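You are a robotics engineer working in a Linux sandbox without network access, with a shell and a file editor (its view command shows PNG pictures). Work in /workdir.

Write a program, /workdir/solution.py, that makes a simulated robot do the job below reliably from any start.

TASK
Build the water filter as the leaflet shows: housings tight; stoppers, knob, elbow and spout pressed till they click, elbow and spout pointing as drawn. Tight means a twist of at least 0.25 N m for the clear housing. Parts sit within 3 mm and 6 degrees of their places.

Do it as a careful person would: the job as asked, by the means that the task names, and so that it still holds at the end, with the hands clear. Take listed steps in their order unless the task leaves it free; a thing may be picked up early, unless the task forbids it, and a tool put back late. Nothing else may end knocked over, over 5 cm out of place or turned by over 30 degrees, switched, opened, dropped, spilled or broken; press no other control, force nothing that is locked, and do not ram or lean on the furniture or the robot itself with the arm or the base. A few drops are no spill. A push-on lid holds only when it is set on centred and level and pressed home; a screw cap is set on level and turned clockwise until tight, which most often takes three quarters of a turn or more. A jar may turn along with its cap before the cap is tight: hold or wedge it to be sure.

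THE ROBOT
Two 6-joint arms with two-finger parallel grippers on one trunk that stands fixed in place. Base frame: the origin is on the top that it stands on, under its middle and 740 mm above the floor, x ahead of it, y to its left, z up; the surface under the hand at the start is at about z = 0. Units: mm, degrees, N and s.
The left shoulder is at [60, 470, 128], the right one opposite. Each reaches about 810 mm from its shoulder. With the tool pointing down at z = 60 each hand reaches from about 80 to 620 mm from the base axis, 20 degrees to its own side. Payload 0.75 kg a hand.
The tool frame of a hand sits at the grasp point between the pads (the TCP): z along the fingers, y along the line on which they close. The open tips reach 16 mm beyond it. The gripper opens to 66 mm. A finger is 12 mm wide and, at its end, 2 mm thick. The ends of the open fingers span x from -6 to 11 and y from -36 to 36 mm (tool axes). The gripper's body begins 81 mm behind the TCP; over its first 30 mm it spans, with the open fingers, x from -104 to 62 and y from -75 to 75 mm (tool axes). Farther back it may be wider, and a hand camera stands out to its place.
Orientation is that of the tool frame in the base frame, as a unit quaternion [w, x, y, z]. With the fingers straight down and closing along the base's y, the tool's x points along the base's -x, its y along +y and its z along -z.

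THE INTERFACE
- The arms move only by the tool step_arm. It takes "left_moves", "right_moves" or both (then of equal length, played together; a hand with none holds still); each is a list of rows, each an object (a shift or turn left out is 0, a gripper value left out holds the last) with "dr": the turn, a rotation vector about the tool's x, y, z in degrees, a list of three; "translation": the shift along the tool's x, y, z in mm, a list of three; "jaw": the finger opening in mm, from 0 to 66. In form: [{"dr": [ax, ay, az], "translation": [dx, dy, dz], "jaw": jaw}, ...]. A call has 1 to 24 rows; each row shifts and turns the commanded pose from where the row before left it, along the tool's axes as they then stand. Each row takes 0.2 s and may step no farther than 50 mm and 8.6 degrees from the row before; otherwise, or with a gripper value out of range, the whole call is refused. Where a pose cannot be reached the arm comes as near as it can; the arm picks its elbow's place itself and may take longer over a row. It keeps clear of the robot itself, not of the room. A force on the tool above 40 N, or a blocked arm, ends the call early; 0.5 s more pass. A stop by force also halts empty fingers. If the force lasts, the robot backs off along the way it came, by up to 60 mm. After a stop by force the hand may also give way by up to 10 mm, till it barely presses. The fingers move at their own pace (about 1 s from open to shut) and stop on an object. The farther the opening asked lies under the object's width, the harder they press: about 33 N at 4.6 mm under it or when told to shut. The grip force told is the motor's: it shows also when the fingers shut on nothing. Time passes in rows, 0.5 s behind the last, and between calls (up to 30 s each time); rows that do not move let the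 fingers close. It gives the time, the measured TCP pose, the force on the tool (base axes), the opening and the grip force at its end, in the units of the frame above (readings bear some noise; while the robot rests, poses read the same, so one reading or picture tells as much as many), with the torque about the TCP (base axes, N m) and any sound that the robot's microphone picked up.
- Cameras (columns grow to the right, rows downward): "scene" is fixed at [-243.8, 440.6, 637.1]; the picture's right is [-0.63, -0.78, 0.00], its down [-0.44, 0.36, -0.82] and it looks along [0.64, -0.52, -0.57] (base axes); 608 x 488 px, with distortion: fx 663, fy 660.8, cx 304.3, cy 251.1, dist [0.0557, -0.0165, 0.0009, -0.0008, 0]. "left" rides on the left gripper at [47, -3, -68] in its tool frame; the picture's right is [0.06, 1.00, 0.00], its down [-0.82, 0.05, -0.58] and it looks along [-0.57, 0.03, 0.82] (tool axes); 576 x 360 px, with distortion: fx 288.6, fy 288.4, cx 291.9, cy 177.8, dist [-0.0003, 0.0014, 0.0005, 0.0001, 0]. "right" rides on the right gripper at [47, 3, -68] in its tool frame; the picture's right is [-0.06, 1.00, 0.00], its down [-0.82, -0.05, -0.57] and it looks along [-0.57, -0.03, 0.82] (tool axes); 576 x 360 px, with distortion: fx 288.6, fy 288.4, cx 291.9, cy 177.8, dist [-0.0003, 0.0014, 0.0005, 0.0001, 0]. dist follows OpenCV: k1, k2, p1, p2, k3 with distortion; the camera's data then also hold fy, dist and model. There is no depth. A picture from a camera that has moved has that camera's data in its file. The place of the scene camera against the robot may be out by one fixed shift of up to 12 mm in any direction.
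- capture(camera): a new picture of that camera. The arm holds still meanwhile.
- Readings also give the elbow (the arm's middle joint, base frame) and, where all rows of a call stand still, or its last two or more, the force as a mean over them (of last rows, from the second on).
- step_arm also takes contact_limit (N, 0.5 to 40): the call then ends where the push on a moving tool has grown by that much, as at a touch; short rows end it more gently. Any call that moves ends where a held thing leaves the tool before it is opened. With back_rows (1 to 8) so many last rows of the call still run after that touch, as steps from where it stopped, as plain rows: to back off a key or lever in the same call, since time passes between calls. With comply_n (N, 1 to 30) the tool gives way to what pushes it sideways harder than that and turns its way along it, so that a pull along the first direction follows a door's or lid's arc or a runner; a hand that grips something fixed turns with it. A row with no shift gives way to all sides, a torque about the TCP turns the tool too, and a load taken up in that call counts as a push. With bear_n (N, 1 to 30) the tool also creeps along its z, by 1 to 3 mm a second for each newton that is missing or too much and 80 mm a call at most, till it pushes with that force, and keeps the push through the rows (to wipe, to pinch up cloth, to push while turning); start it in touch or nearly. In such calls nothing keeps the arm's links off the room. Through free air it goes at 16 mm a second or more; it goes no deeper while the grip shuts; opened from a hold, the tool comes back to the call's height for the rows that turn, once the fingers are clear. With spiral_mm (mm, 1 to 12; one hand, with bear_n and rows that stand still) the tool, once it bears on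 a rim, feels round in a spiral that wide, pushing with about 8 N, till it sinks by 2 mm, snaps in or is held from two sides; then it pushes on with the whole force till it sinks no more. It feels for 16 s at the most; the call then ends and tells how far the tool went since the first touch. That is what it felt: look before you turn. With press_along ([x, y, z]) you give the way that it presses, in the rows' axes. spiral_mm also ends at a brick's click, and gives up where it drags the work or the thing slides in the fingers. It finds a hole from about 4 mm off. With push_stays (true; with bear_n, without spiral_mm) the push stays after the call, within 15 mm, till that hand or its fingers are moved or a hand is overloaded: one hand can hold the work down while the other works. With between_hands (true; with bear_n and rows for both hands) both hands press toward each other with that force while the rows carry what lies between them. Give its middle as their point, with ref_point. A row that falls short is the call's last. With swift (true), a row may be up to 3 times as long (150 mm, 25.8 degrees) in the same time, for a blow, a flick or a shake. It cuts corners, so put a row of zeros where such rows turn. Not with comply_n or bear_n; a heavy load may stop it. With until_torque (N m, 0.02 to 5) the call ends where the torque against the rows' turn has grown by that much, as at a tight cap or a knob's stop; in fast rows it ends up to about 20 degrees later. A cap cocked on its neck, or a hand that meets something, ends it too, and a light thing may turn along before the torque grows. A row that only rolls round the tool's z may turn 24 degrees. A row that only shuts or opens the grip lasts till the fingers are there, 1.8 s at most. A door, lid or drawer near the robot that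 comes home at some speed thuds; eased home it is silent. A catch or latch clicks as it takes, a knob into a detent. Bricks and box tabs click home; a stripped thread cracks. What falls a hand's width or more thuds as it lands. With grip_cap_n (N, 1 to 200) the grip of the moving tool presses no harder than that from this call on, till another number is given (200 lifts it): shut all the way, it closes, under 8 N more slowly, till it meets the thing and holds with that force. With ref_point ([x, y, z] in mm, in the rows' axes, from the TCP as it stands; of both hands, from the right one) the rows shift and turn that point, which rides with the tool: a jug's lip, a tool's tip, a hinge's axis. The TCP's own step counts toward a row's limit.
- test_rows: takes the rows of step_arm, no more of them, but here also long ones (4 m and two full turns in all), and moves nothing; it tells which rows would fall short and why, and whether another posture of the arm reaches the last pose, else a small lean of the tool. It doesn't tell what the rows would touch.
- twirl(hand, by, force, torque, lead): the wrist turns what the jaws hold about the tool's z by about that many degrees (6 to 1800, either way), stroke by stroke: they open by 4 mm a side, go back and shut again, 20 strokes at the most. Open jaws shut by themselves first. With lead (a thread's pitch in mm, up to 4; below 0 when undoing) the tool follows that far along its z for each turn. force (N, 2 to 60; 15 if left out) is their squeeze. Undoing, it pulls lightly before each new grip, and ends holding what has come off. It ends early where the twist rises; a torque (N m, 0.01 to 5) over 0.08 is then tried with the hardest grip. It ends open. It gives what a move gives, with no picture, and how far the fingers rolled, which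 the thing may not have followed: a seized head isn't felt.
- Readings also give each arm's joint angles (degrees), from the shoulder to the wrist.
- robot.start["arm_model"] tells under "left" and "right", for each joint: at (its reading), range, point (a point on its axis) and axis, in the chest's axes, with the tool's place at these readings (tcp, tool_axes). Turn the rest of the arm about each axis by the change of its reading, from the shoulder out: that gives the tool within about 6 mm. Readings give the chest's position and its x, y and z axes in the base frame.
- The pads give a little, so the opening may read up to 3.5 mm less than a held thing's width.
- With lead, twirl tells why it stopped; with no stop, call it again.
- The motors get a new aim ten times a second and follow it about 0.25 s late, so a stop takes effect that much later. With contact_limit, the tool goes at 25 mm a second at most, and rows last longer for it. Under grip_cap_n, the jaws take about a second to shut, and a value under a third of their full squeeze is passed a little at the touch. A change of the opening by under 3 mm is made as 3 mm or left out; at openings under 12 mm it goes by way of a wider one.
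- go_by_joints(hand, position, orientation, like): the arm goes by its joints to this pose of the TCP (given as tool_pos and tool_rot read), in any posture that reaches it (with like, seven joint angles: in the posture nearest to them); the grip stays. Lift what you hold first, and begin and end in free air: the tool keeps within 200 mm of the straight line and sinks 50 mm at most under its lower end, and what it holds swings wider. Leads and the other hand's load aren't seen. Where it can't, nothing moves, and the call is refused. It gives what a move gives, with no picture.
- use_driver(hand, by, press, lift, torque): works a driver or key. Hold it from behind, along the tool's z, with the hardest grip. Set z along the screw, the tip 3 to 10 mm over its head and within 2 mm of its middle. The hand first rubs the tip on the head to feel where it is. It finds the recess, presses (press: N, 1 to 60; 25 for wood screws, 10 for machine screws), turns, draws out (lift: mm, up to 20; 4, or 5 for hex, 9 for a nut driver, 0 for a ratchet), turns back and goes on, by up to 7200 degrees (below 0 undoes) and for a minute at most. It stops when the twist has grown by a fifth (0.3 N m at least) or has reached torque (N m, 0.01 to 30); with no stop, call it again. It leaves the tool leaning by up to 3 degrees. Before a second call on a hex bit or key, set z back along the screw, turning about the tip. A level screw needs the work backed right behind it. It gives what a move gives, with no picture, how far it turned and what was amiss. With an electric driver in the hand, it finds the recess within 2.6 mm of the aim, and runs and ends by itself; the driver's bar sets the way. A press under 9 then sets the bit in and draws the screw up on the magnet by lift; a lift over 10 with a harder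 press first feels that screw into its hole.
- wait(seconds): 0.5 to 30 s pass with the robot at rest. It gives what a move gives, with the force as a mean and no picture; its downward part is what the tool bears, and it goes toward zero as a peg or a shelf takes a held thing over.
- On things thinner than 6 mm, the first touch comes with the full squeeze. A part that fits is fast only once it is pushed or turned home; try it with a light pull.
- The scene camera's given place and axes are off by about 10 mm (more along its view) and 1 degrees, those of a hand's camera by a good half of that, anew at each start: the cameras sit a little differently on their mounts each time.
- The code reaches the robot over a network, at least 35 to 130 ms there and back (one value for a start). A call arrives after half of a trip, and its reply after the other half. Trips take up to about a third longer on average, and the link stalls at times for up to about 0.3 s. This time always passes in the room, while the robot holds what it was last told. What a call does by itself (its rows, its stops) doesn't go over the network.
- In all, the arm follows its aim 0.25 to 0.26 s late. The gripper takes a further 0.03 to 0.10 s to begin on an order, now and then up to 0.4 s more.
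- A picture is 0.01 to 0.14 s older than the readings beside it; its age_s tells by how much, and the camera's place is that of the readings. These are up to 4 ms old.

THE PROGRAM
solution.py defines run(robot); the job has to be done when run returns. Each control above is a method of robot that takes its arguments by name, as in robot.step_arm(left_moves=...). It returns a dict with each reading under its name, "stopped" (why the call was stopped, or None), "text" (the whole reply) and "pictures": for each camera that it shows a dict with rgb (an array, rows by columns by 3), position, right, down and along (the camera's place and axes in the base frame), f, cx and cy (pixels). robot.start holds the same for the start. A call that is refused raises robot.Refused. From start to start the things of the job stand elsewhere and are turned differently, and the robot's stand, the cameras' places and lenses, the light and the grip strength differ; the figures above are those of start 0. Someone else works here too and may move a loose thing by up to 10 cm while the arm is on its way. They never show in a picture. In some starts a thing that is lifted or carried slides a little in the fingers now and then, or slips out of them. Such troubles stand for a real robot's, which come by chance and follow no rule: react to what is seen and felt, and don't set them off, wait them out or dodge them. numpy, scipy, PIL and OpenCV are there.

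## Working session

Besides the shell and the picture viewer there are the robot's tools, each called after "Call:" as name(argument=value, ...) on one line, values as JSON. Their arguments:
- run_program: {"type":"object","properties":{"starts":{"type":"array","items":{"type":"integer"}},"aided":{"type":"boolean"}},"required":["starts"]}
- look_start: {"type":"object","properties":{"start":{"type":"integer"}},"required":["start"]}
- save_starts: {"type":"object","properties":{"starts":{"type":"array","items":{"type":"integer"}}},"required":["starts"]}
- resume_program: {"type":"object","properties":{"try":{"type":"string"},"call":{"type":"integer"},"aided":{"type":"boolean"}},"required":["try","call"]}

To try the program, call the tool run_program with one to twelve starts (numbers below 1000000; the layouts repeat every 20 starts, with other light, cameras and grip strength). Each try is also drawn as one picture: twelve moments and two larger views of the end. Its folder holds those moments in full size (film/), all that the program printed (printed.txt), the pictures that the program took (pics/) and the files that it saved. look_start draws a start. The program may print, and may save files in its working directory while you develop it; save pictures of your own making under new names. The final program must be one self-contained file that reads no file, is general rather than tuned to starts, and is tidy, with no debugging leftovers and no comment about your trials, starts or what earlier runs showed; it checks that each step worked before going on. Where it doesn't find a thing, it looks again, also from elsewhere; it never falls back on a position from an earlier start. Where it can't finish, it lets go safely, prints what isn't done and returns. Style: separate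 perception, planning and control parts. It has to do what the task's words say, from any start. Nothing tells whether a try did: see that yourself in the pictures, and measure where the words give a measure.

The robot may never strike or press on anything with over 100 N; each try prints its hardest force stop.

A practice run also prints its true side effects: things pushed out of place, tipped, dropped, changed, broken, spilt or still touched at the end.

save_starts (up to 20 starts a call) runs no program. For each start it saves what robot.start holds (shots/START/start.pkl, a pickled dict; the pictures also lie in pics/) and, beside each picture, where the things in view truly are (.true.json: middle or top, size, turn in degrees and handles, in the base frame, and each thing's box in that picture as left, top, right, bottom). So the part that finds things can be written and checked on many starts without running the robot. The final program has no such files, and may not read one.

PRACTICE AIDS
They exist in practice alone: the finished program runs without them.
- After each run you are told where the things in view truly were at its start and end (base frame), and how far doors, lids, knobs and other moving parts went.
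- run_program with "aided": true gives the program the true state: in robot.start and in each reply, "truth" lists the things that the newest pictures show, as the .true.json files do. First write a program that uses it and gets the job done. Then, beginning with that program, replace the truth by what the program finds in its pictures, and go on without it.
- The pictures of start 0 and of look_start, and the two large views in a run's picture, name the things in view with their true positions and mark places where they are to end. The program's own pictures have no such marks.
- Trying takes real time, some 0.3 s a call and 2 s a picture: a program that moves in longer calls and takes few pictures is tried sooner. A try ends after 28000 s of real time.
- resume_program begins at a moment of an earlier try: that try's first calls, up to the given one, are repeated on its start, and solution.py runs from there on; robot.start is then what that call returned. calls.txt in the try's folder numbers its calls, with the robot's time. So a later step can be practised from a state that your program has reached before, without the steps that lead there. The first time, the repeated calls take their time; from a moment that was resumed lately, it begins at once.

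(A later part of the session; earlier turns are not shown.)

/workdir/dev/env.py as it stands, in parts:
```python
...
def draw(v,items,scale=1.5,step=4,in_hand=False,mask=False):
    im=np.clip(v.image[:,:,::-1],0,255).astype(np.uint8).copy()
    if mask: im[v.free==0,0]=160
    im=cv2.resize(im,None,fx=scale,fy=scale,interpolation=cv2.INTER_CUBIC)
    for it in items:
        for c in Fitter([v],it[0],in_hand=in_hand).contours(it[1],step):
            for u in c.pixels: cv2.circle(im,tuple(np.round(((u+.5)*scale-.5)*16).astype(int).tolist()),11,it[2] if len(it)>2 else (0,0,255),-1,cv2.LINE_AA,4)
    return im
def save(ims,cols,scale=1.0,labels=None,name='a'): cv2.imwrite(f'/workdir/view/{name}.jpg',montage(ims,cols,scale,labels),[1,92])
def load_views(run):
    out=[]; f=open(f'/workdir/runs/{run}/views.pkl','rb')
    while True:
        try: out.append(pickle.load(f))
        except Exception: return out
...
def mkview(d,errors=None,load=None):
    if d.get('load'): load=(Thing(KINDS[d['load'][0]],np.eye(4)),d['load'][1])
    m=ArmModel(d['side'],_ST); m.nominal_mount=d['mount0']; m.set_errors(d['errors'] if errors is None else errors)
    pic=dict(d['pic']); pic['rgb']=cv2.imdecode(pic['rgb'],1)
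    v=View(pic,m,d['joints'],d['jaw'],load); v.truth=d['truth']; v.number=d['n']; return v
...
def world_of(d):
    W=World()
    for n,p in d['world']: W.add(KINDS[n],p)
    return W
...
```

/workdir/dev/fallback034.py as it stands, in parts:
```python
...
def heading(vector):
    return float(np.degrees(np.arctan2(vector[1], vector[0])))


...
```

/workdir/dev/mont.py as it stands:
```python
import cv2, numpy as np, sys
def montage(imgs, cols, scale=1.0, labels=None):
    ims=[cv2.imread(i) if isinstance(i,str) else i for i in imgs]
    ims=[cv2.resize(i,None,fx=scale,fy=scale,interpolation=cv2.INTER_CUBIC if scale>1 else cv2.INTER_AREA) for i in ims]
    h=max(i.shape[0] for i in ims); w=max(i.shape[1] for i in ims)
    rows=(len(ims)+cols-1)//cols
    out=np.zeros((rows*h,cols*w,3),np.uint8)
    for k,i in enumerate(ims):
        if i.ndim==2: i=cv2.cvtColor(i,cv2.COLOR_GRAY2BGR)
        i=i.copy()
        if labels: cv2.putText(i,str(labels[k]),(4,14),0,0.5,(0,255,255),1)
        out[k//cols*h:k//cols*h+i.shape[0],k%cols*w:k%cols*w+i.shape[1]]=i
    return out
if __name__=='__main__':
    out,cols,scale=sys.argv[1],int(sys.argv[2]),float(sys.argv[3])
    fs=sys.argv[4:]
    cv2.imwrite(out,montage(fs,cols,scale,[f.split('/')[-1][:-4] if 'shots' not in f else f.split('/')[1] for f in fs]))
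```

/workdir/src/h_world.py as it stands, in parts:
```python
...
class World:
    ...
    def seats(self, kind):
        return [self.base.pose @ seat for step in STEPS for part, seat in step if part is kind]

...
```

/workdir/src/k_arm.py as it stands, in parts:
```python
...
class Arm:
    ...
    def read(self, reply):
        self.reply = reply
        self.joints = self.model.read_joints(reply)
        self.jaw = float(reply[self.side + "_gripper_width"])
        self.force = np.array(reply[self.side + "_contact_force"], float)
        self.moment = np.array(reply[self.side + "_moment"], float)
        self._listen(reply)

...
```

```bash
cd /workdir && cat src/c_parts.py src/g_finder.py
```

```text
# =============================================================================
# The kit: the shape of each part about its own foot, and where it belongs.
# =============================================================================

def post(x, y, low, high, radius, shows="abs", **options):
    return Cylinder((x, y, low), (x, y, high), radius, shows, **options)


def ridge(start, end, low, high, radius, shows="s"):
    """A low wall with a rounded top, along x or y."""
    return [Box((*np.subtract(start, radius), low), (*np.add(end, radius), high - radius), "", hides=False),
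            Cylinder((*start, high - radius), (*end, high - radius), radius, shows, hides=False)]


def fence(middle, half, low, high, radius, corner=0.0, shows="s"):
    (x0, y0), (x1, y1) = np.subtract(middle, half), np.add(middle, half)
    sides = [((x0 + corner, y), (x1 - corner, y)) for y in (y0, y1)]
    sides += [((x, y0 + corner), (x, y1 - corner)) for x in (x0, x1)]
    return [solid for start, end in sides for solid in ridge(start, end, low, high, radius, shows)]


def on_axis(*heights):
    return [(0, 0, z) for z in heights]


class Pinch:
    """A way to take a part between the pads, told in a frame on the part.

    The pads meet the frame's z axis, depth beyond the TCP, and reach down to the height tip. They
    close along its y turned by one of the yaws, and the hand may lean about that line.
    """

    def __init__(self, width, tip, depth, frame=np.eye(4), yaws=(0,), leans=range(-90, 91, 10), cost=0.0,
                 play=6.0, presses=True):
        self.width, self.tip, self.depth, self.frame = width, tip, depth, frame
        self.yaws, self.leans, self.cost, self.presses = yaws, leans, cost, presses
        self.opening = width + 2 * play


class Kind:
    """A sort of thing. Turned about its z by a multiple of symmetry it is the same (0: by any angle).

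    Rests are its poses on a level floor and perches those on a rack or neck. Marks are the points where it shows
    each colour, and clarity is the share of its edges that a picture shows. It is held with the force grip and
    let go at the height drop, or in the pose slant to its seat where the hand needs that to pass the housings.
    """

    def __init__(self, name, solids, symmetry=0, pinches=(), rests=(), perches=(), marks=None, clarity=0.8,
                 clicks=False, grip=200.0, drop=0.0, slant=np.eye(4)):
        self.name, self.solids, self.symmetry = name, solids, symmetry
        self.pinches, self.clicks, self.grip, self.drop, self.slant = pinches, clicks, grip, drop, slant
        self.rests, self.perches = list(rests), list(perches)
        self.marks, self.clarity = marks or {"any": on_axis(0)}, clarity
        self.skin = np.vstack([solid.skin() for solid in solids])
        self.bounds = Box(self.skin.min(0) - 5, self.skin.max(0) + 5)
        self.twins = np.array([turn(z=angle) for angle in range(0, 360, symmetry or 15)])


TRAY_TOP = 4.0
TRAY_HALF = np.array([138.5, 128.5])
BASE_HALF = np.array([150.0, 75.0])
DECK = 32.0
NECK_TOP = 48.0
NECKS = [(-95.0, 35.0), (0.0, 35.0), (95.0, 35.0)]
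INLET, VALVE, FRAME, OUTLET = [(x, -44.0) for x in (-118.0, -52.0, 30.0, 118.0)]
RING_RACKS = [(-82.0, y, 10.8) for y in (-84.0, 0.0, 84.0)]
ELBOW_RACK, SPOUT_RACK = (-5.0, 70.0, 5.0), (12.0, -91.0, 7.0)

STANDING = np.eye(4)
TRAY_SOLIDS = [Box((-140, -130, -9), (140, 130, 2), "", hides=False)] + fence((0, 0), TRAY_HALF, 0, 11.5, 1.6, 8)
SPOUT_LINE = ([(0.0, 0.0, z) for z in np.arange(44.0, 104.0, 3.0)]
              + [(44 - 44 * np.cos(a), 0.0, 104 + 44 * np.sin(a)) for a in np.linspace(0, np.pi, 47)]
              + [(88.0, 0.0, 101.0), (88.0, 0.0, 98.0)])

BASE = Kind(
    "base", [Box((*-BASE_HALF, 2), (*BASE_HALF, DECK), "tu", soft=3.0)]
    + [post(*neck, DECK, NECK_TOP, 21, soft=1.9) for neck in NECKS]
    + [post(*neck, NECK_TOP, 65, 5, "bs", soft=2.5) for neck in NECKS]
    + [post(*INLET, DECK, 44.5, 11, "absB", bore=5), post(*VALVE, DECK, 36.3, 12.1),
       post(*VALVE, 36.3, 47, 3.5, ""), post(*OUTLET, DECK, 50.5, 13, "bB", bore=6.6)]
    + fence(FRAME, (38.2, 26.2), DECK, 38, 1.8, shows=""), 360, rests=[STANDING])
LEFT_TRAY = Kind(
    "left tray", TRAY_SOLIDS + [solid for x, y, z in RING_RACKS for side in (-12, 12)
                                for solid in ridge((x - 30, y + side), (x + 30, y + side), 2, z, 2)],
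    360, rests=[STANDING], clarity=0.62)
RIGHT_TRAY = Kind(
    "right tray", TRAY_SOLIDS + [post(*ELBOW_RACK[:2], TRAY_TOP, 18, 11, "absB", bore=5),
                                 post(*SPOUT_RACK[:2], TRAY_TOP, 22, 12, "abs")],
    360, rests=[STANDING], clarity=0.62)
RING = Kind(
    "ring", [post(0, 0, 0.4, 4.6, 26, "absAB", bore=21.5, is_open=True)],
    pinches=[Pinch(52, 0.3, 13, leans=(-10, 0, 10), cost=1.0), Pinch(52, -2.5, 12, leans=range(-50, 51, 10))],
    rests=[STANDING], perches=[shift(z=NECK_TOP - DECK)],
    marks={"blue": [apply(turn(z=angle), (23.7, 0, 2.5)) for angle in range(0, 360, 45)]}, grip=16.0, drop=7.0)
SEDIMENT, CARBON, CERAMIC = CARTRIDGES = [Kind(
    colour + " cartridge", [post(0, 0, 0, 5, 16.9, "as"), post(0, 0, 5, 89.4, 16.3, "absB", bore=6.5)],
    pinches=[Pinch(33, 52, 8)], rests=[STANDING, shift(z=16.6) @ turn(y=90)],
    marks={colour: on_axis(15, 30, 45, 60)}, clarity=clarity)
    for colour, clarity in (("white", 0.64), ("black", 0.72), ("orange", 0.75))]
STOPPER = Kind(
    "stopper", [post(0, 0, 0, 8, 4.8, "as"), post(0, 0, 8, 17.9, 11.9, "abs", soft=1.0)],
    pinches=[Pinch(23.5, 10.5, 12)],
    rests=[STANDING, shift(z=11.9) @ turn(y=90), shift(z=3.2) @ turn(y=44), shift(z=17.9) @ turn(y=180)],
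    marks={"green": grid_of((-5, 5), (-5, 5), [13])}, clicks=True)
HOUSING = Kind(
    "housing", [post(0, 0, 0, 14, 25.9, "as"), post(0, 0, 14, 116.5, 24.2, "as"),
                post(0, 0, 116.5, 120.3, 25.7), post(0, 0, 120.3, 136, 17.8)],
    pinches=[Pinch(48.5, 92, 8)], rests=[STANDING, shift(z=25.8) @ turn(y=90)],
    marks={"white": grid_of((-8, 8), (-8, 8), [130])}, clarity=0.58)
CATCHER = Kind(
    "drip catcher", [Box((-35.2, -23.2, 0), (35.2, 23.2, 20.2), soft=2.0),
                     Lines([((x, -13, 20.3), (x, 13, 20.3)) for x in (-21.1, -14.05, 0, 14.05, 21.1)])], 180,
    pinches=[Pinch(46, 9, 10, shift(x), leans=range(-50, 51, 10), cost=abs(x) / 20) for x in (0, -10, 8, -20, 15)],
    rests=[STANDING], marks={"grey": grid_of((-24, 0, 24), (-12, 12), [10])}, clarity=0.68,
    slant=shift(z=3) @ turn(x=8))
KNOB = Kind(
    "knob", [post(0, 0, 0, 17.6, 14.7, glossy=True)],
    pinches=[Pinch(29.5, 4, 10)], rests=[STANDING, shift(z=14.8) @ turn(y=90)],
    marks={"grey": grid_of((-6, 6), (-6, 6), [9])}, clicks=True)
ELBOW = Kind(
    "elbow", [post(0, 0, 0, 13, 4.5, "as"), post(0, 0, 13, 36, 9, soft=1.5),
              Cylinder((0, 0, 26.5), (22, 0, 26.5), 7.5, "bs"), Cylinder((22, 0, 26.5), (26, 0, 26.5), 6.3)], 360,
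    pinches=[Pinch(18, 18, 9, yaws=(0, 180), leans=range(-50, 51, 5)),
             Pinch(35, 21, 11.5, shift(8.5), (90, 270), cost=0.3, play=4.5),
             Pinch(18, 28, 13, yaws=(-15, 15, 165, 195), leans=range(-50, 51, 5), cost=1.5),
             Pinch(15, 21, 10, shift(17), (0, 180), range(-20, 21, 5), cost=1.5, presses=False)]
    + [Pinch(width, -5, 10, shift(x, 0, z) @ turn(x=side), (0, 180), (-20, 0, 20), cost=0.5, play=4.5, presses=False)
       for width, x, z in ((15, 20, 26.5), (36, 0, 18)) for side in (-90, 90)],
    rests=[shift(z=9) @ turn(x=90), shift(z=9) @ turn(x=-90)], perches=[shift(z=1)],
    marks={"blue": [(24.5, 0, 26.5)], "white": on_axis(17, 24, 31) + [(12, 0, 26.5)]}, clarity=0.6, clicks=True)
SPOUT = Kind(
    "spout", [post(0, 0, 0, 17, 6, "as"), post(0, 0, 17, 42.3, 10), Pipe(SPOUT_LINE, 4.5),
              post(88, 0, 87, 97, 5.5, "s")], 360,
    pinches=[Pinch(9, 46, 9, yaws=range(0, 360, 20), leans=range(-70, 71, 10)),
             Pinch(9, 82, 9, yaws=(-15, 0, 15), leans=range(-50, 51, 10), cost=2.5, presses=False),
             Pinch(20, 24, 9, yaws=range(0, 360, 30), cost=2.5, presses=False)],
    rests=[shift(z=8) @ turn(x=92), shift(z=8) @ turn(x=-92)], perches=[shift(z=1)],
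    marks={"any": SPOUT_LINE[::12]}, clarity=0.56, clicks=True)

# The leaflet, step by step: kinds of parts and their seats in the frame of the base.
STEPS = [[(RING, shift(*neck, DECK)) for neck in NECKS],
         [(kind, shift(*neck, 48.7)) for kind, neck in zip(CARTRIDGES, NECKS)],
         [(STOPPER, shift(*neck, 131.3)) for neck in NECKS],
         [(HOUSING, shift(*neck, 46.0)) for neck in NECKS],
         [(CATCHER, shift(*FRAME, DECK)), (KNOB, shift(*VALVE, 37.6)), (ELBOW, shift(*INLET, 32.5) @ turn(z=180))],
         [(SPOUT, shift(*OUTLET, 34.3) @ turn(z=180))]]
PARTS = [kind for step in STEPS for kind, _ in step]
THREAD_PITCH, THREAD_LENGTH = 3.0, 9.3
TRAYS = [LEFT_TRAY, RIGHT_TRAY]
RACKS = {RING: (LEFT_TRAY, RING_RACKS), ELBOW: (RIGHT_TRAY, [ELBOW_RACK]), SPOUT: (RIGHT_TRAY, [SPOUT_RACK])}


# =============================================================================
# Perception, part three: finding things whose places are not known.
# =============================================================================

LIKELY, FOUND, SURE = 0.5, 0.66, 0.85


class Finder:
    """Searches some views for things of one kind. The thing that is sought, if known, hides nothing."""

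    def __init__(self, world, kind, views, sought=None):
        self.world, self.kind, self.views, self.sought = world, kind, views, sought
        self.fitter = Fitter(views, kind.solids, world.blockers(sought))

    def find(self, centre, radius, count=1, least=FOUND, hints=(), doubt=None):
        """The best fits near a point or a hinted pose. Doubt tells for a pose how far the cameras may be off."""
        fits = [self.settled(self._polished(track(self.fitter, self.kind, hint, 2.0))) for hint in hints]
        for view in self.views:
            for guess in self._guesses(view, centre, radius, count + 2):
                if not any(quality(self.kind, fit) > FOUND and apart(self.kind, guess, fit.pose) < 4 for fit in fits):
                    fit = self._try(guess, view, doubt(guess) if doubt else 0.0)
                    fits.append(self.settled(fit) if quality(self.kind, fit) > LIKELY and not doubt else fit)
        chosen = []
        for fit in sorted(fits, key=lambda fit: -self.merit(fit) - 0.06 * is_upright(fit.pose)):
            middles = np.array([Thing(self.kind, other.pose).middle for other in [fit] + chosen])
            if self.merit(fit) > least and (length(middles[1:] - middles[0]) > 17).all():
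                chosen.append(fit)
        return chosen[:count]

    def merit(self, fit):
        """The fit's score, less where it has few edges, the wrong colour or no room; none for a known thing."""
        known = [thing for thing in self.world.all(self.kind) if thing is not self.sought]
        if any(apart(self.kind, fit.pose, thing.pose) < 7 for thing in known):
            return 0.0
        colour = min(self.fitter.colour_share(name, apply(fit.pose, marks)) for name, marks in self.kind.marks.items())
        return quality(self.kind, fit) * min(1.0, 0.4 + colour) - 0.05 * max(0.0, self._overlap(fit.pose) - 3)

    def settled(self, fit):
        """The fit with the thing resting flat, if the pictures bear that out about as well."""
        level = self.world.at_rest(self.kind, fit.pose)
        flat = self.fitter.fit(level, spread_of(self.kind, level, 1.5, 0.1, 0.1, 4), 1)
        return flat if flat.score > fit.score - 0.05 and apart(self.kind, flat.pose, fit.pose) < 4 else fit

    def _overlap(self, pose):
        """How deep a part would lie in the table or in other things. In a seat, only its like are in the way."""
        if not self.kind.pinches:
            return 0.0
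        points = apply(pose, self.kind.skin)
        seated = any(apart(self.kind, pose, seat) < 14 for seat in self.world.seats(self.kind))
        others = self.world.all(self.kind) if seated else self.world.all(TRUNK, BASE, *TRAYS, *PARTS)
        return -np.min([points[:, 2]] + [distance_to(thing.kind.solids, apply(inverse(thing.pose), points))
                                         for thing in others if thing is not self.sought])

    def _try(self, guess, view, doubt):
        sight = guess[:3, :3].T @ unit(Thing(self.kind, guess).middle - view.pose[:3, 3])
        covariance = spread_of(self.kind, guess, 2.5, 1.0, self._yaw_step / 2, self._yaw_step / 2) + doubt
        covariance[:3, :3] += 36 * np.outer(sight, sight)
        return self._polished(self.fitter.fit(guess, covariance, 2))

    def _polished(self, fit):
        """The shiny spout has many false edges, and may be propped up. Its fit is tried again while that helps."""
        while self.kind is SPOUT and quality(SPOUT, fit) > 0.8 * LIKELY:
            again = self.fitter.fit(fit.pose, spread_of(SPOUT, fit.pose, 5, 6, 6, 6))
            if quality(SPOUT, again) < quality(SPOUT, fit) + 0.04:
                break
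            fit = again
        return fit

    @property
    def _yaw_step(self):
        return min(20.0, 1300 / length(self.kind.bounds.high - self.kind.bounds.low))

    def _guesses(self, view, centre, radius, count):
        """The resting poses whose outlines agree best with the edges of one view."""
        steps = np.arange(-radius, radius, 3.5 if self.kind.pinches else 6.0)
        spots = grid_of(steps, steps, [0])
        spots = spots[length(spots) < radius] + (*centre[:2], 0)
        if self.kind.pinches:
            spots[:, 2] = self.world.floor(spots)
        unclaimed, found = self._unclaimed(view), []
        masks = {colour: view.colours[colour] * unclaimed for colour in self.kind.marks}
        for rest in self.kind.rests + self.kind.perches:
            rest = shift(*Thing(self.kind, rest).middle * (-1, -1, 0)) @ rest
            sweep = self.kind.symmetry or (1 if abs(rest[2, 2]) > 0.99 else 360)
            yaws = np.linspace(0, sweep, int(np.ceil(sweep / self._yaw_step)), endpoint=False)
            entries = [entry for yaw in yaws for entry in self._best_spots(view, masks, turn(z=yaw) @ rest, spots)]
            best = []
            for agreement, pose in sorted(entries, key=lambda entry: -entry[0])[:40]:
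                if len(best) < count and all(apart(self.kind, pose, other) > 9 for _, other in best):
                    best.append((agreement, pose))
            found += best
        least = 0.55 * max((agreement for agreement, _ in found), default=0.0)
        return [pose for agreement, pose in found if agreement > least]

    def _unclaimed(self, view):
        """Where a part could show in the view: near edges, and not on the parts that are known."""
        mask = view.free.astype(np.float32)
        if self.kind.pinches:
            mask *= cv2.dilate(length(view.edge_field(2.0, False)), np.ones((7 if self.kind is SPOUT else 45,) * 2)) > 0.2
            for thing in self.fitter.blockers:
                corners = apply(inverse(view.pose) @ thing.pose, thing.kind.skin)
                if thing.kind not in (BASE, SPOUT) and corners[:, 2].min() > 20:
                    cv2.fillConvexPoly(mask, cv2.convexHull(view.project(corners).astype(np.int32)), 0)
        return mask

    def _best_spots(self, view, masks, attitude, spots):
        """For each patch of spots, the agreement and pose at the best one that shows the right colour."""
        for colour, marks in self.kind.marks.items():
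            if len(spots):
                spots = spots[sample(masks[colour], view.pixels(spots[:, None] + apply(attitude, marks))).mean(1) > 0.45]
        size = 70 if self.kind.pinches else 120
        patches = np.round(spots[:, 0] / size) + 100 * np.round(spots[:, 1] / size)
        found = []
        for patch in np.unique(patches):
            here = spots[patches == patch]
            in_camera = inverse(view.pose) @ shift(*here.mean(0)) @ attitude
            bearing = unit(apply(attitude, inverse(in_camera)[:3, 3]) @ attitude[:3, :3])
            contour = Contour(view, *sparse_outline(self.kind, tuple(np.round(5 * bearing))), in_camera)
            moves = np.pad((here - here.mean(0)) @ attitude[:3, :3], ((0, 0), (0, 3)))
            agreement = contour.match(moves, 2.0 if self.kind.pinches else 4.0, False) / len(contour.pixels)
            found.append((agreement.max(), shift(*here[agreement.argmax()]) @ attitude))
        return found


def quality(kind, fit):
    """About 1 for a right fit, and less the fewer edges bear it out."""
    return fit.score * fit.count / (fit.count + 12) / kind.clarity


def nearest_twin(kind, pose, other):
    """Of the poses that look the same as this one, the one that is turned least from the other."""
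    between = inverse(pose) @ other
    angle = heading((between[0, 0] + between[1, 1], between[1, 0] - between[0, 1]))
    return pose @ turn(z=round(angle / kind.symmetry) * kind.symmetry if kind.symmetry else angle)


def apart(kind, pose, other):
    """How far a thing's surface lies apart in two poses."""
    return length(apply(nearest_twin(kind, pose, other), kind.skin) - apply(other, kind.skin)).mean()


def track(fitter, kind, pose, reach=1.0):
    """The fit of a part that should be close to a pose."""
    spreads = [(1.0, 0.5, 0.5, 2.0), reach * np.array([2.5, 1.5, 3.0, 6.0])]
    return fitter.fit_nearest(pose, [spread_of(kind, pose, *spread) for spread in spreads])


def track_socket(fitter, pose, seat):
    """The fit of a level thing that should be close to a pose, above all near the seat."""
    spreads = [(0.7, 0.7, 0.4, 0.1, 0.1, 0.2), (2.5, 2.5, 0.5, 0.1, 0.1, 0.8), (7, 7, 0.5, 0.1, 0.1, 2.5)]
    return fitter.fit_nearest(pose, [spread_about(shift(*seat[:3, 3]), pose, spread) for spread in spreads])


def track_in_hand(view):
    """The fit of the held part, which may have slid down or swung between the pads."""
    thing, in_hand = view.load
    pose, pads = view.tool @ in_hand, view.tool @ shift(PAD_MIDDLE, 0, 8)
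    firm = spread_about(pads, pose, [0.7, 0.3, 0.7, 0.5, 0.7, 0.5]) + np.diag([0, 0, 0, 0, 0, 3.0 ** 2])
    slid = firm + spread_of(thing.kind, pose, 0, 6, 0, 0)
    swung = [slid + spread_about(pads, pose, [2.5, 0.3, 2.5, swing / 5, swing, swing / 5]) for swing in (7, 25)]
    return Fitter([view], thing.kind.solids, in_hand=True).fit_nearest(pose, [firm, slid, *swung])


def is_upright(pose):
    return pose[2, 2] > 0.997


@functools.cache
def sparse_outline(kind, bearing):
    """A few points of the outline that a kind of thing shows from afar in this direction."""
    eye = Thing(kind, np.eye(4)).middle + 350 * unit(bearing)
    return outline_of(kind.solids, eye, 2 + length(kind.bounds.high - kind.bounds.low) / 30)


def spread_of(kind, pose, sideways, upward, tilt, yaw):
    """The covariance of a pose that may be off by so much about the thing's middle."""
    return spread_about(shift(*Thing(kind, pose).middle), pose, [sideways, sideways, upward, tilt, tilt, yaw])
```

```bash
cd /workdir && cat src/h_world.py dev/env.py dev/show.py
```

```text
# =============================================================================
# Planning, part one: what stands where, and how near an arm comes to it.
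# =============================================================================

FINGER_TIP = 15.7
TABLE_GIVE = 2.0
FAR_ENOUGH = 30.0
LEAFLET = Kind("leaflet", [Box((0, -900, -80), (500, 900, 0))])
TRUNK = Kind("trunk", [post(0, 0, 0, 900, 65)] + [post(60, y, 0, 95, 125) for y in (-470, 470)])
PARKED_ARM = [Box((-130, -60, -60), (60, 60, 350)), Box((-130, -75, 235), (380, 75, 520))]
UNEXPLORED = Kind("unexplored space", [Box((100, -750, 0), (600, 600, 175))])


class Thing:
    """One part, tray or obstacle. It is mounted once it sits on the base, and sure while its pose is trusted."""

    def __init__(self, kind, pose):
        self.kind, self.pose = kind, pose
        self.mounted, self.clicked, self.sure = False, False, True

    @property
    def middle(self):
        return apply(self.pose, (self.kind.bounds.low + self.kind.bounds.high) / 2)


class World:
    """All things that have been found. Until the table is explored, the space over it counts as taken."""

    def __init__(self):
        self.things = [Thing(TRUNK, np.eye(4))]
        self.unexplored = self.add(UNEXPLORED, np.eye(4))
        self.leaflet = self.add(LEAFLET, shift(450) @ turn(y=-58))

    def add(self, kind, pose):
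        self.things.append(Thing(kind, pose))
        return self.things[-1]

    def all(self, *kinds):
        return [thing for thing in self.things if thing.kind in kinds]

    @property
    def base(self):
        return self.all(BASE)[0]

    def mark_explored(self):
        """Frees the space over the table. The leaflet leans against the wall right behind the trays."""
        self.things.remove(self.unexplored)
        self.leaflet.pose[0, 3] = np.mean([tray.pose[0, 3] for tray in self.all(*TRAYS)]) + TRAY_HALF[0] - 5

    def move(self, moved, pose):
        """Gives a thing a new pose. Trays and base stay level, and the base takes along what is mounted on it."""
        change = (pose if moved.kind.pinches else self.at_rest(moved.kind, pose)) @ inverse(moved.pose)
        for thing in self.things:
            if thing is moved or (thing.mounted and moved.kind is BASE):
                thing.pose = change @ thing.pose

    def floor(self, points):
        """The height of the table, tray or base under each point."""
        heights = np.zeros(np.shape(points)[:-1])
        for thing in self.all(*TRAYS, BASE):
            half, top = (BASE_HALF, DECK) if thing.kind is BASE else (TRAY_HALF, TRAY_TOP)
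            heights = np.where((np.abs(apply(inverse(thing.pose), points)[..., :2]) < half).all(-1), top, heights)
        return heights

    def at_rest(self, kind, pose):
        """The pose nearest to this one in which such a thing rests flat on a floor or rack."""
        rest = min(kind.rests, key=lambda rest: angle_between(rest[2, :3], pose[2, :3]))
        middle, up = Thing(kind, pose).middle, pose[:3, :3] @ rest[2, :3]
        level = shift(*middle) @ turn(*unit(np.cross(up, UP)) * angle_between(up, UP)) @ shift(*-middle) @ pose
        floors = [self.floor(middle) if kind.pinches else 0.0] + [RING_RACKS[0][2], NECK_TOP] * (kind is RING)
        level[2, 3] = rest[2, 3] + min(floors, key=lambda floor: abs(floor + rest[2, 3] - level[2, 3]))
        return level

    def sunk(self, kind, pose):
        """How deep a pose that is measured too low would put a part in its floor."""
        skin = apply(pose, kind.skin)
        return np.clip(self.floor(skin.mean(0)) - skin[:, 2].min(), 0, 5)

    def seats(self, kind):
        return [self.base.pose @ seat for step in STEPS for part, seat in step if part is kind]

    def blockers(self, *skip):
        """The things that may hide others."""
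        return [thing for thing in self.all(BASE, *PARTS) if thing not in skip]

    def loose(self, *kinds):
        return [thing for thing in self.all(*kinds) if not thing.mounted]

    def gaps(self, balls, skip=None, floor=True):
        """The free space round each ball (x, y, z, radius), up to FAR_ENOUGH. It may leave out the floors."""
        points, radii = balls[..., :3].reshape(-1, 3), balls[..., 3].ravel()
        gaps = np.full(len(points), FAR_ENOUGH)
        if floor:
            gaps = np.minimum(gaps, points[:, 2] + TABLE_GIVE - radii)
        for thing in self.things:
            if thing is skip:
                continue
            bounds = thing.kind.bounds
            top = apply(thing.pose, bounds.skin())[:, 2].max()
            near = np.flatnonzero(points[:, 2] - radii < top + gaps)
            local = apply(inverse(thing.pose), points[near])
            close = bounds.distance(local) - radii[near] < gaps[near]
            near, local = near[close], local[close]
            if len(near):
                solids = [solid for solid in thing.kind.solids if floor or solid is not TRAY_SOLIDS[0]]
                gaps[near] = np.minimum(gaps[near], distance_to(solids, local) - radii[near])
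        return gaps.reshape(balls.shape[:-1])

    def depth_of(self, thing, pose):
        """How far the thing has to rise from this pose to be free of all that is round it."""
        rises = np.arange(0.0, 160.0, 4.0)
        points = apply(pose, thing.kind.skin) + rises[:, None, None] * UP
        free = self.gaps(as_balls(points), thing).min(1) > 3.5
        return max(0.0, rises[free.argmax()] - 4.0)


def as_balls(points, radius=0.0):
    return np.concatenate([points, np.full(np.shape(points)[:-1] + (1,), radius)], -1)


def finger_balls():
    """Balls along the four long edges of a finger; y counts outward from the pad."""
    balls = []
    for back in (0.8, 5, 10, 16, 23, 31, 40, 50, 60):
        radius = 0.9 + 0.1 * back
        balls += [(x, y, FINGER_TIP - back, radius)
                  for x in (-1.8 - 0.36 * back + radius, 8.3 + 0.2 * back - radius)
                  for y in (0.1 * back + radius, 2.0 + 0.44 * back - radius)]
    return np.array(balls + [(16, 20, -53, 13), (-16, 20, -53, 14), (8, 28, -66, 14), (-16, 30, -66, 16)])


FINGER_BALLS = finger_balls()
PALM_BALLS = np.array(
    [(x, y, -85.5, 13) for x in (-6, 6) for y in range(-63, 64, 14)]
    + [(*corner, 5) for corner in grid_of((-14, 14), (-71, 71), (-94, -77))]
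    + [(51, y, -83, 17) for y in (-8, 8)] + [(x, y, -113, 23) for x in (-91, -72) for y in (-6, 6)]
    + [(28, 0, -98, 18), (-13, 0, -118, 36), (0, 0, -155, 40), (0, 0, -195, 42)], float)
LINK_BALLS = {1: np.array([(0, 0, 160, 45), (0, 0, 225, 45), (15, 0, 290, 50)], float),
              2: np.array([(0, 0, z, 45) for z in range(0, 300, 45)], float)}


def hand_balls(jaw):
    finger = FINGER_BALLS + (0, jaw / 2, 0, 0)
    return np.vstack([finger, finger * (1, -1, 1, 1), PALM_BALLS])


def carried(poses, balls):
    """These balls as each of many poses carries them."""
    points = balls[:, :3] @ np.swapaxes(poses[..., :3, :3], -1, -2) + poses[..., None, :3, 3]
    return np.concatenate([points, np.broadcast_to(balls[:, 3:], points.shape[:-1] + (1,))], -1)


def arm_gaps(world, model, joints, hand, skip=None, floor=True):
    """The least free space round the whole arm for each row of joint angles, with the other arm parked."""
    links = model.links(joints)
    balls = np.concatenate([carried(links[number], balls) for number, balls in {**LINK_BALLS, 5: hand}.items()], -2)
    to_other_arm = distance_to(PARKED_ARM, balls[..., :3] - model.root[:3, 3] * (1, -1, 1)) - balls[..., 3]
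    return np.minimum(world.gaps(balls, skip, floor), to_other_arm).min(-1)
import glob, pickle, sys, json, time, os
os.environ['OPENBLAS_NUM_THREADS']='1'
sys.path.insert(0,'/workdir/dev')
for _f in sorted(glob.glob('/workdir/src/*.py')): exec(compile(open(_f).read(),_f,'exec'))
from mont import montage
np.set_printoptions(precision=2, suppress=True, linewidth=200)
def draw(v,items,scale=1.5,step=4,in_hand=False,mask=False):
    im=np.clip(v.image[:,:,::-1],0,255).astype(np.uint8).copy()
    if mask: im[v.free==0,0]=160
    im=cv2.resize(im,None,fx=scale,fy=scale,interpolation=cv2.INTER_CUBIC)
    for it in items:
        for c in Fitter([v],it[0],in_hand=in_hand).contours(it[1],step):
            for u in c.pixels: cv2.circle(im,tuple(np.round(((u+.5)*scale-.5)*16).astype(int).tolist()),11,it[2] if len(it)>2 else (0,0,255),-1,cv2.LINE_AA,4)
    return im
def save(ims,cols,scale=1.0,labels=None,name='a'): cv2.imwrite(f'/workdir/view/{name}.jpg',montage(ims,cols,scale,labels),[1,92])
def load_views(run):
    out=[]; f=open(f'/workdir/runs/{run}/views.pkl','rb')
    while True:
        try: out.append(pickle.load(f))
        except Exception: return out
_ST=pickle.load(open('/workdir/shots/0/start.pkl','rb'))
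def mkview(d,errors=None,load=None):
    if d.get('load'): load=(Thing(KINDS[d['load'][0]],np.eye(4)),d['load'][1])
    m=ArmModel(d['side'],_ST); m.nominal_mount=d['mount0']; m.set_errors(d['errors'] if errors is None else errors)
    pic=dict(d['pic']); pic['rgb']=cv2.imdecode(pic['rgb'],1)
    v=View(pic,m,d['joints'],d['jaw'],load); v.truth=d['truth']; v.number=d['n']; return v
def crop(v,items,centre,size,out=400,step=3,in_hand=False,flip=True):
    c=v.pixels(np.array([centre],float))[0]; d=apply(inverse(v.pose),centre)[2]; half=size/2*v.focal[0]/d; s=out/(2*half)
    sg=-1 if flip else 1
    M=np.array([[sg*s,0,out/2-sg*s*c[0]],[0,sg*s,out/2-sg*s*c[1]]])
    im=cv2.warpAffine(np.clip(v.image[:,:,::-1],0,255).astype(np.uint8),M,(out,out),flags=cv2.INTER_CUBIC)
    for it in items:
        for k in Fitter([v],it[0],in_hand=in_hand).contours(it[1],step):
            for u in k.pixels@M[:,:2].T+M[:,2]: cv2.circle(im,tuple(np.round(u*16).astype(int).tolist()),14,it[2] if len(it)>2 else (0,0,255),-1,cv2.LINE_AA,4)
    return im
def strength(v,solids,T,px=1.5,blockers=()):
    cs=Fitter([v],solids,blockers).contours(T,px)
    if not cs: return np.zeros(0)
    c=cs[0]; return length(sample(v.slope_x,c.pixels)*c.normals[:,:1]+sample(v.slope_y,c.pixels)*c.normals[:,1:])
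def tune(par,build,vts,keys,span=1.5,N=9):
    for k in keys:
        ds=np.linspace(-span,span,N); sc=[]
        for d in ds:
            S=build({**par,k:par[k]+d}); sc.append(np.mean(np.sqrt(np.concatenate([strength(v,S,T) for v,T in vts]))))
        i=int(np.clip(np.argmax(sc),1,N-2)); l,m,r=sc[i-1:i+2]
        par[k]=round(float(par[k]+ds[i]+np.clip(0.5*(l-r)/min(l-2*m+r,-1e-9),-1,1)*(ds[1]-ds[0])),2)
    return par
KINDS={k.name:k for k in list(globals().values()) if isinstance(k,Kind)}
def replayed(run):
    E,TH=pickle.load(open(f'/workdir/runs/{run}/replay.pkl','rb')); W=World()
    for n,p in TH:
        if KINDS[n].rests: W.add(KINDS[n],p)
    W.mark_explored(); return W,[mkview(d,E[d['side']=='right']) for d in load_views(run)]
def snap(run,call):
    f=open(f'/workdir/runs/{run}/snaps.pkl','rb')
    while (d:=pickle.load(f))[0]<call: pass
    W=World(); W.things=[]
    for n,p,m,s in [e for e in d[1] if e[0] in KINDS]: t=W.add(KINDS[n],p); t.mounted,t.sure=m,s
    M=[ArmModel(s,_ST) for s in('left','right')]
    for m,s in zip(M,d[2]): m.nominal_mount=s['M']; m.set_errors(s['E'])
    return W,M,[[(KINDS[n],p) for n,p in s] for s in d[3]],d[2]
def world_of(d):
    W=World()
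    for n,p in d['world']: W.add(KINDS[n],p)
    return W
class _Fake:
    def __init__(s,cam,side): s.mount=ArmModel(side,_ST).mount; s.T=cam@inverse(s.mount)
    def tool(s,j): return s.T
def picview(path,jaw):
    j=json.load(open(path[:-4]+'.json')); j['rgb']=cv2.imread(path)[:,:,::-1]
    return View(j,_Fake(given_camera_pose(j),'left' if 'left' in path else 'right'),None,jaw)
def on_base(v,B):
    best=None
    for k in range(6):
        r=np.random.default_rng(k); g=(v.tool@from_vector(r.normal(size=6)*(4,4,4,2,2,2)*(k>0))@inverse(v.tool))@B
        f=Fitter([v],BASE.solids[:1]+[post(*n,157,173,17.8) for n in NECKS]+[post(*n,37,51,25.9,'as') for n in NECKS]+BASE.solids[10:11]).fit(g,spread_about(v.tool,g,[7,7,7,3,3,3]),6)
        if best is None or f.score*f.count>best.score*best.count: best=f
    v.model.T=B@inverse(best.pose)@v.model.T; v.refresh(); return best
exec(open('/workdir/dev/env.py').read())
D=load_views(sys.argv[1]); ns=[int(a) for a in sys.argv[4:]] or range(len(D)); ims=[]
for n in ns:
    d=D[n]; v=mkview(d); ims.append(draw(v,[(KINDS[d['load'][0]].solids,v.tool@d['load'][1])] if d['load'] else [],float(sys.argv[3]),5,True))
save(ims,int(sys.argv[2]),1,[f"{n} {D[n]['tag']}" for n in ns])
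```

```bash
cd /workdir && cat > dev/t1.py <<'E'
exec(open('/workdir/dev/env.py').read())
D=load_views('038_start60'); ims=[]
W=world_of(D[105]); seat=W.seats(SPOUT)[0]; print(seat[:3,3], heading(seat[:3,0]))
for n in range(93,111):
    d=D[n]; v=mkview(d); W=world_of(d)
    t=[u for u in d['truth'] or [] if 'spout' in u['name']]
    print(n,d['side'],d['tag'],v.pose[:3,3], t and (t[0]['centre'],t[0]['yaw'],t[0]['tilt']))
    if n in (94,95,96,97,98,99,100,101,102,106,107,108): ims.append(draw(v,[(SPOUT.solids,seat,(0,0,255))],1.0,5))
save(ims,3,1,[str(n) for n in (94,95,96,97,98,99,100,101,102,106,107,108)])
E
python3 dev/t1.py
```

```text
[363.58 -11.5   34.3 ] -70.53249450626589
93 right _look_back [359.91   9.43 288.38] []
94 right look_at [ 420.07 -129.85  327.6 ] ([379.0, -54.0, 109.0], 108.0, 3)
95 right look_at [ 305.54 -150.24  315.36] ([379.0, -54.0, 109.0], 108.0, 3)
96 right look_at [284.61 -30.76 331.86] ([379.0, -54.0, 109.0], 108.0, 3)
97 left _grip [357.16  47.33 212.02] []
98 left _regard [354.61  48.51 181.51] []
99 left _look_back [352.    67.91 201.86] []
100 right look_at [436.76 -92.38 330.21] []
101 right look_at [ 307.07 -150.3   318.53] []
102 right look_at [286.4  -33.53 331.19] []
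103 right look_at [ 426.02 -132.4   327.9 ] []
104 right look_at [ 310.45 -150.88  315.45] []
105 right look_at [294.09 -31.53 330.1 ] []
106 left _grip [372.15  61.48 207.06] []
107 left _look_back [382.23  61.04 200.8 ] []
108 right look_at [436.52 -95.24 329.09] []
109 right look_at [ 304.08 -151.73  315.36] []
110 right look_at [309.73  -3.59 335.06] []
```

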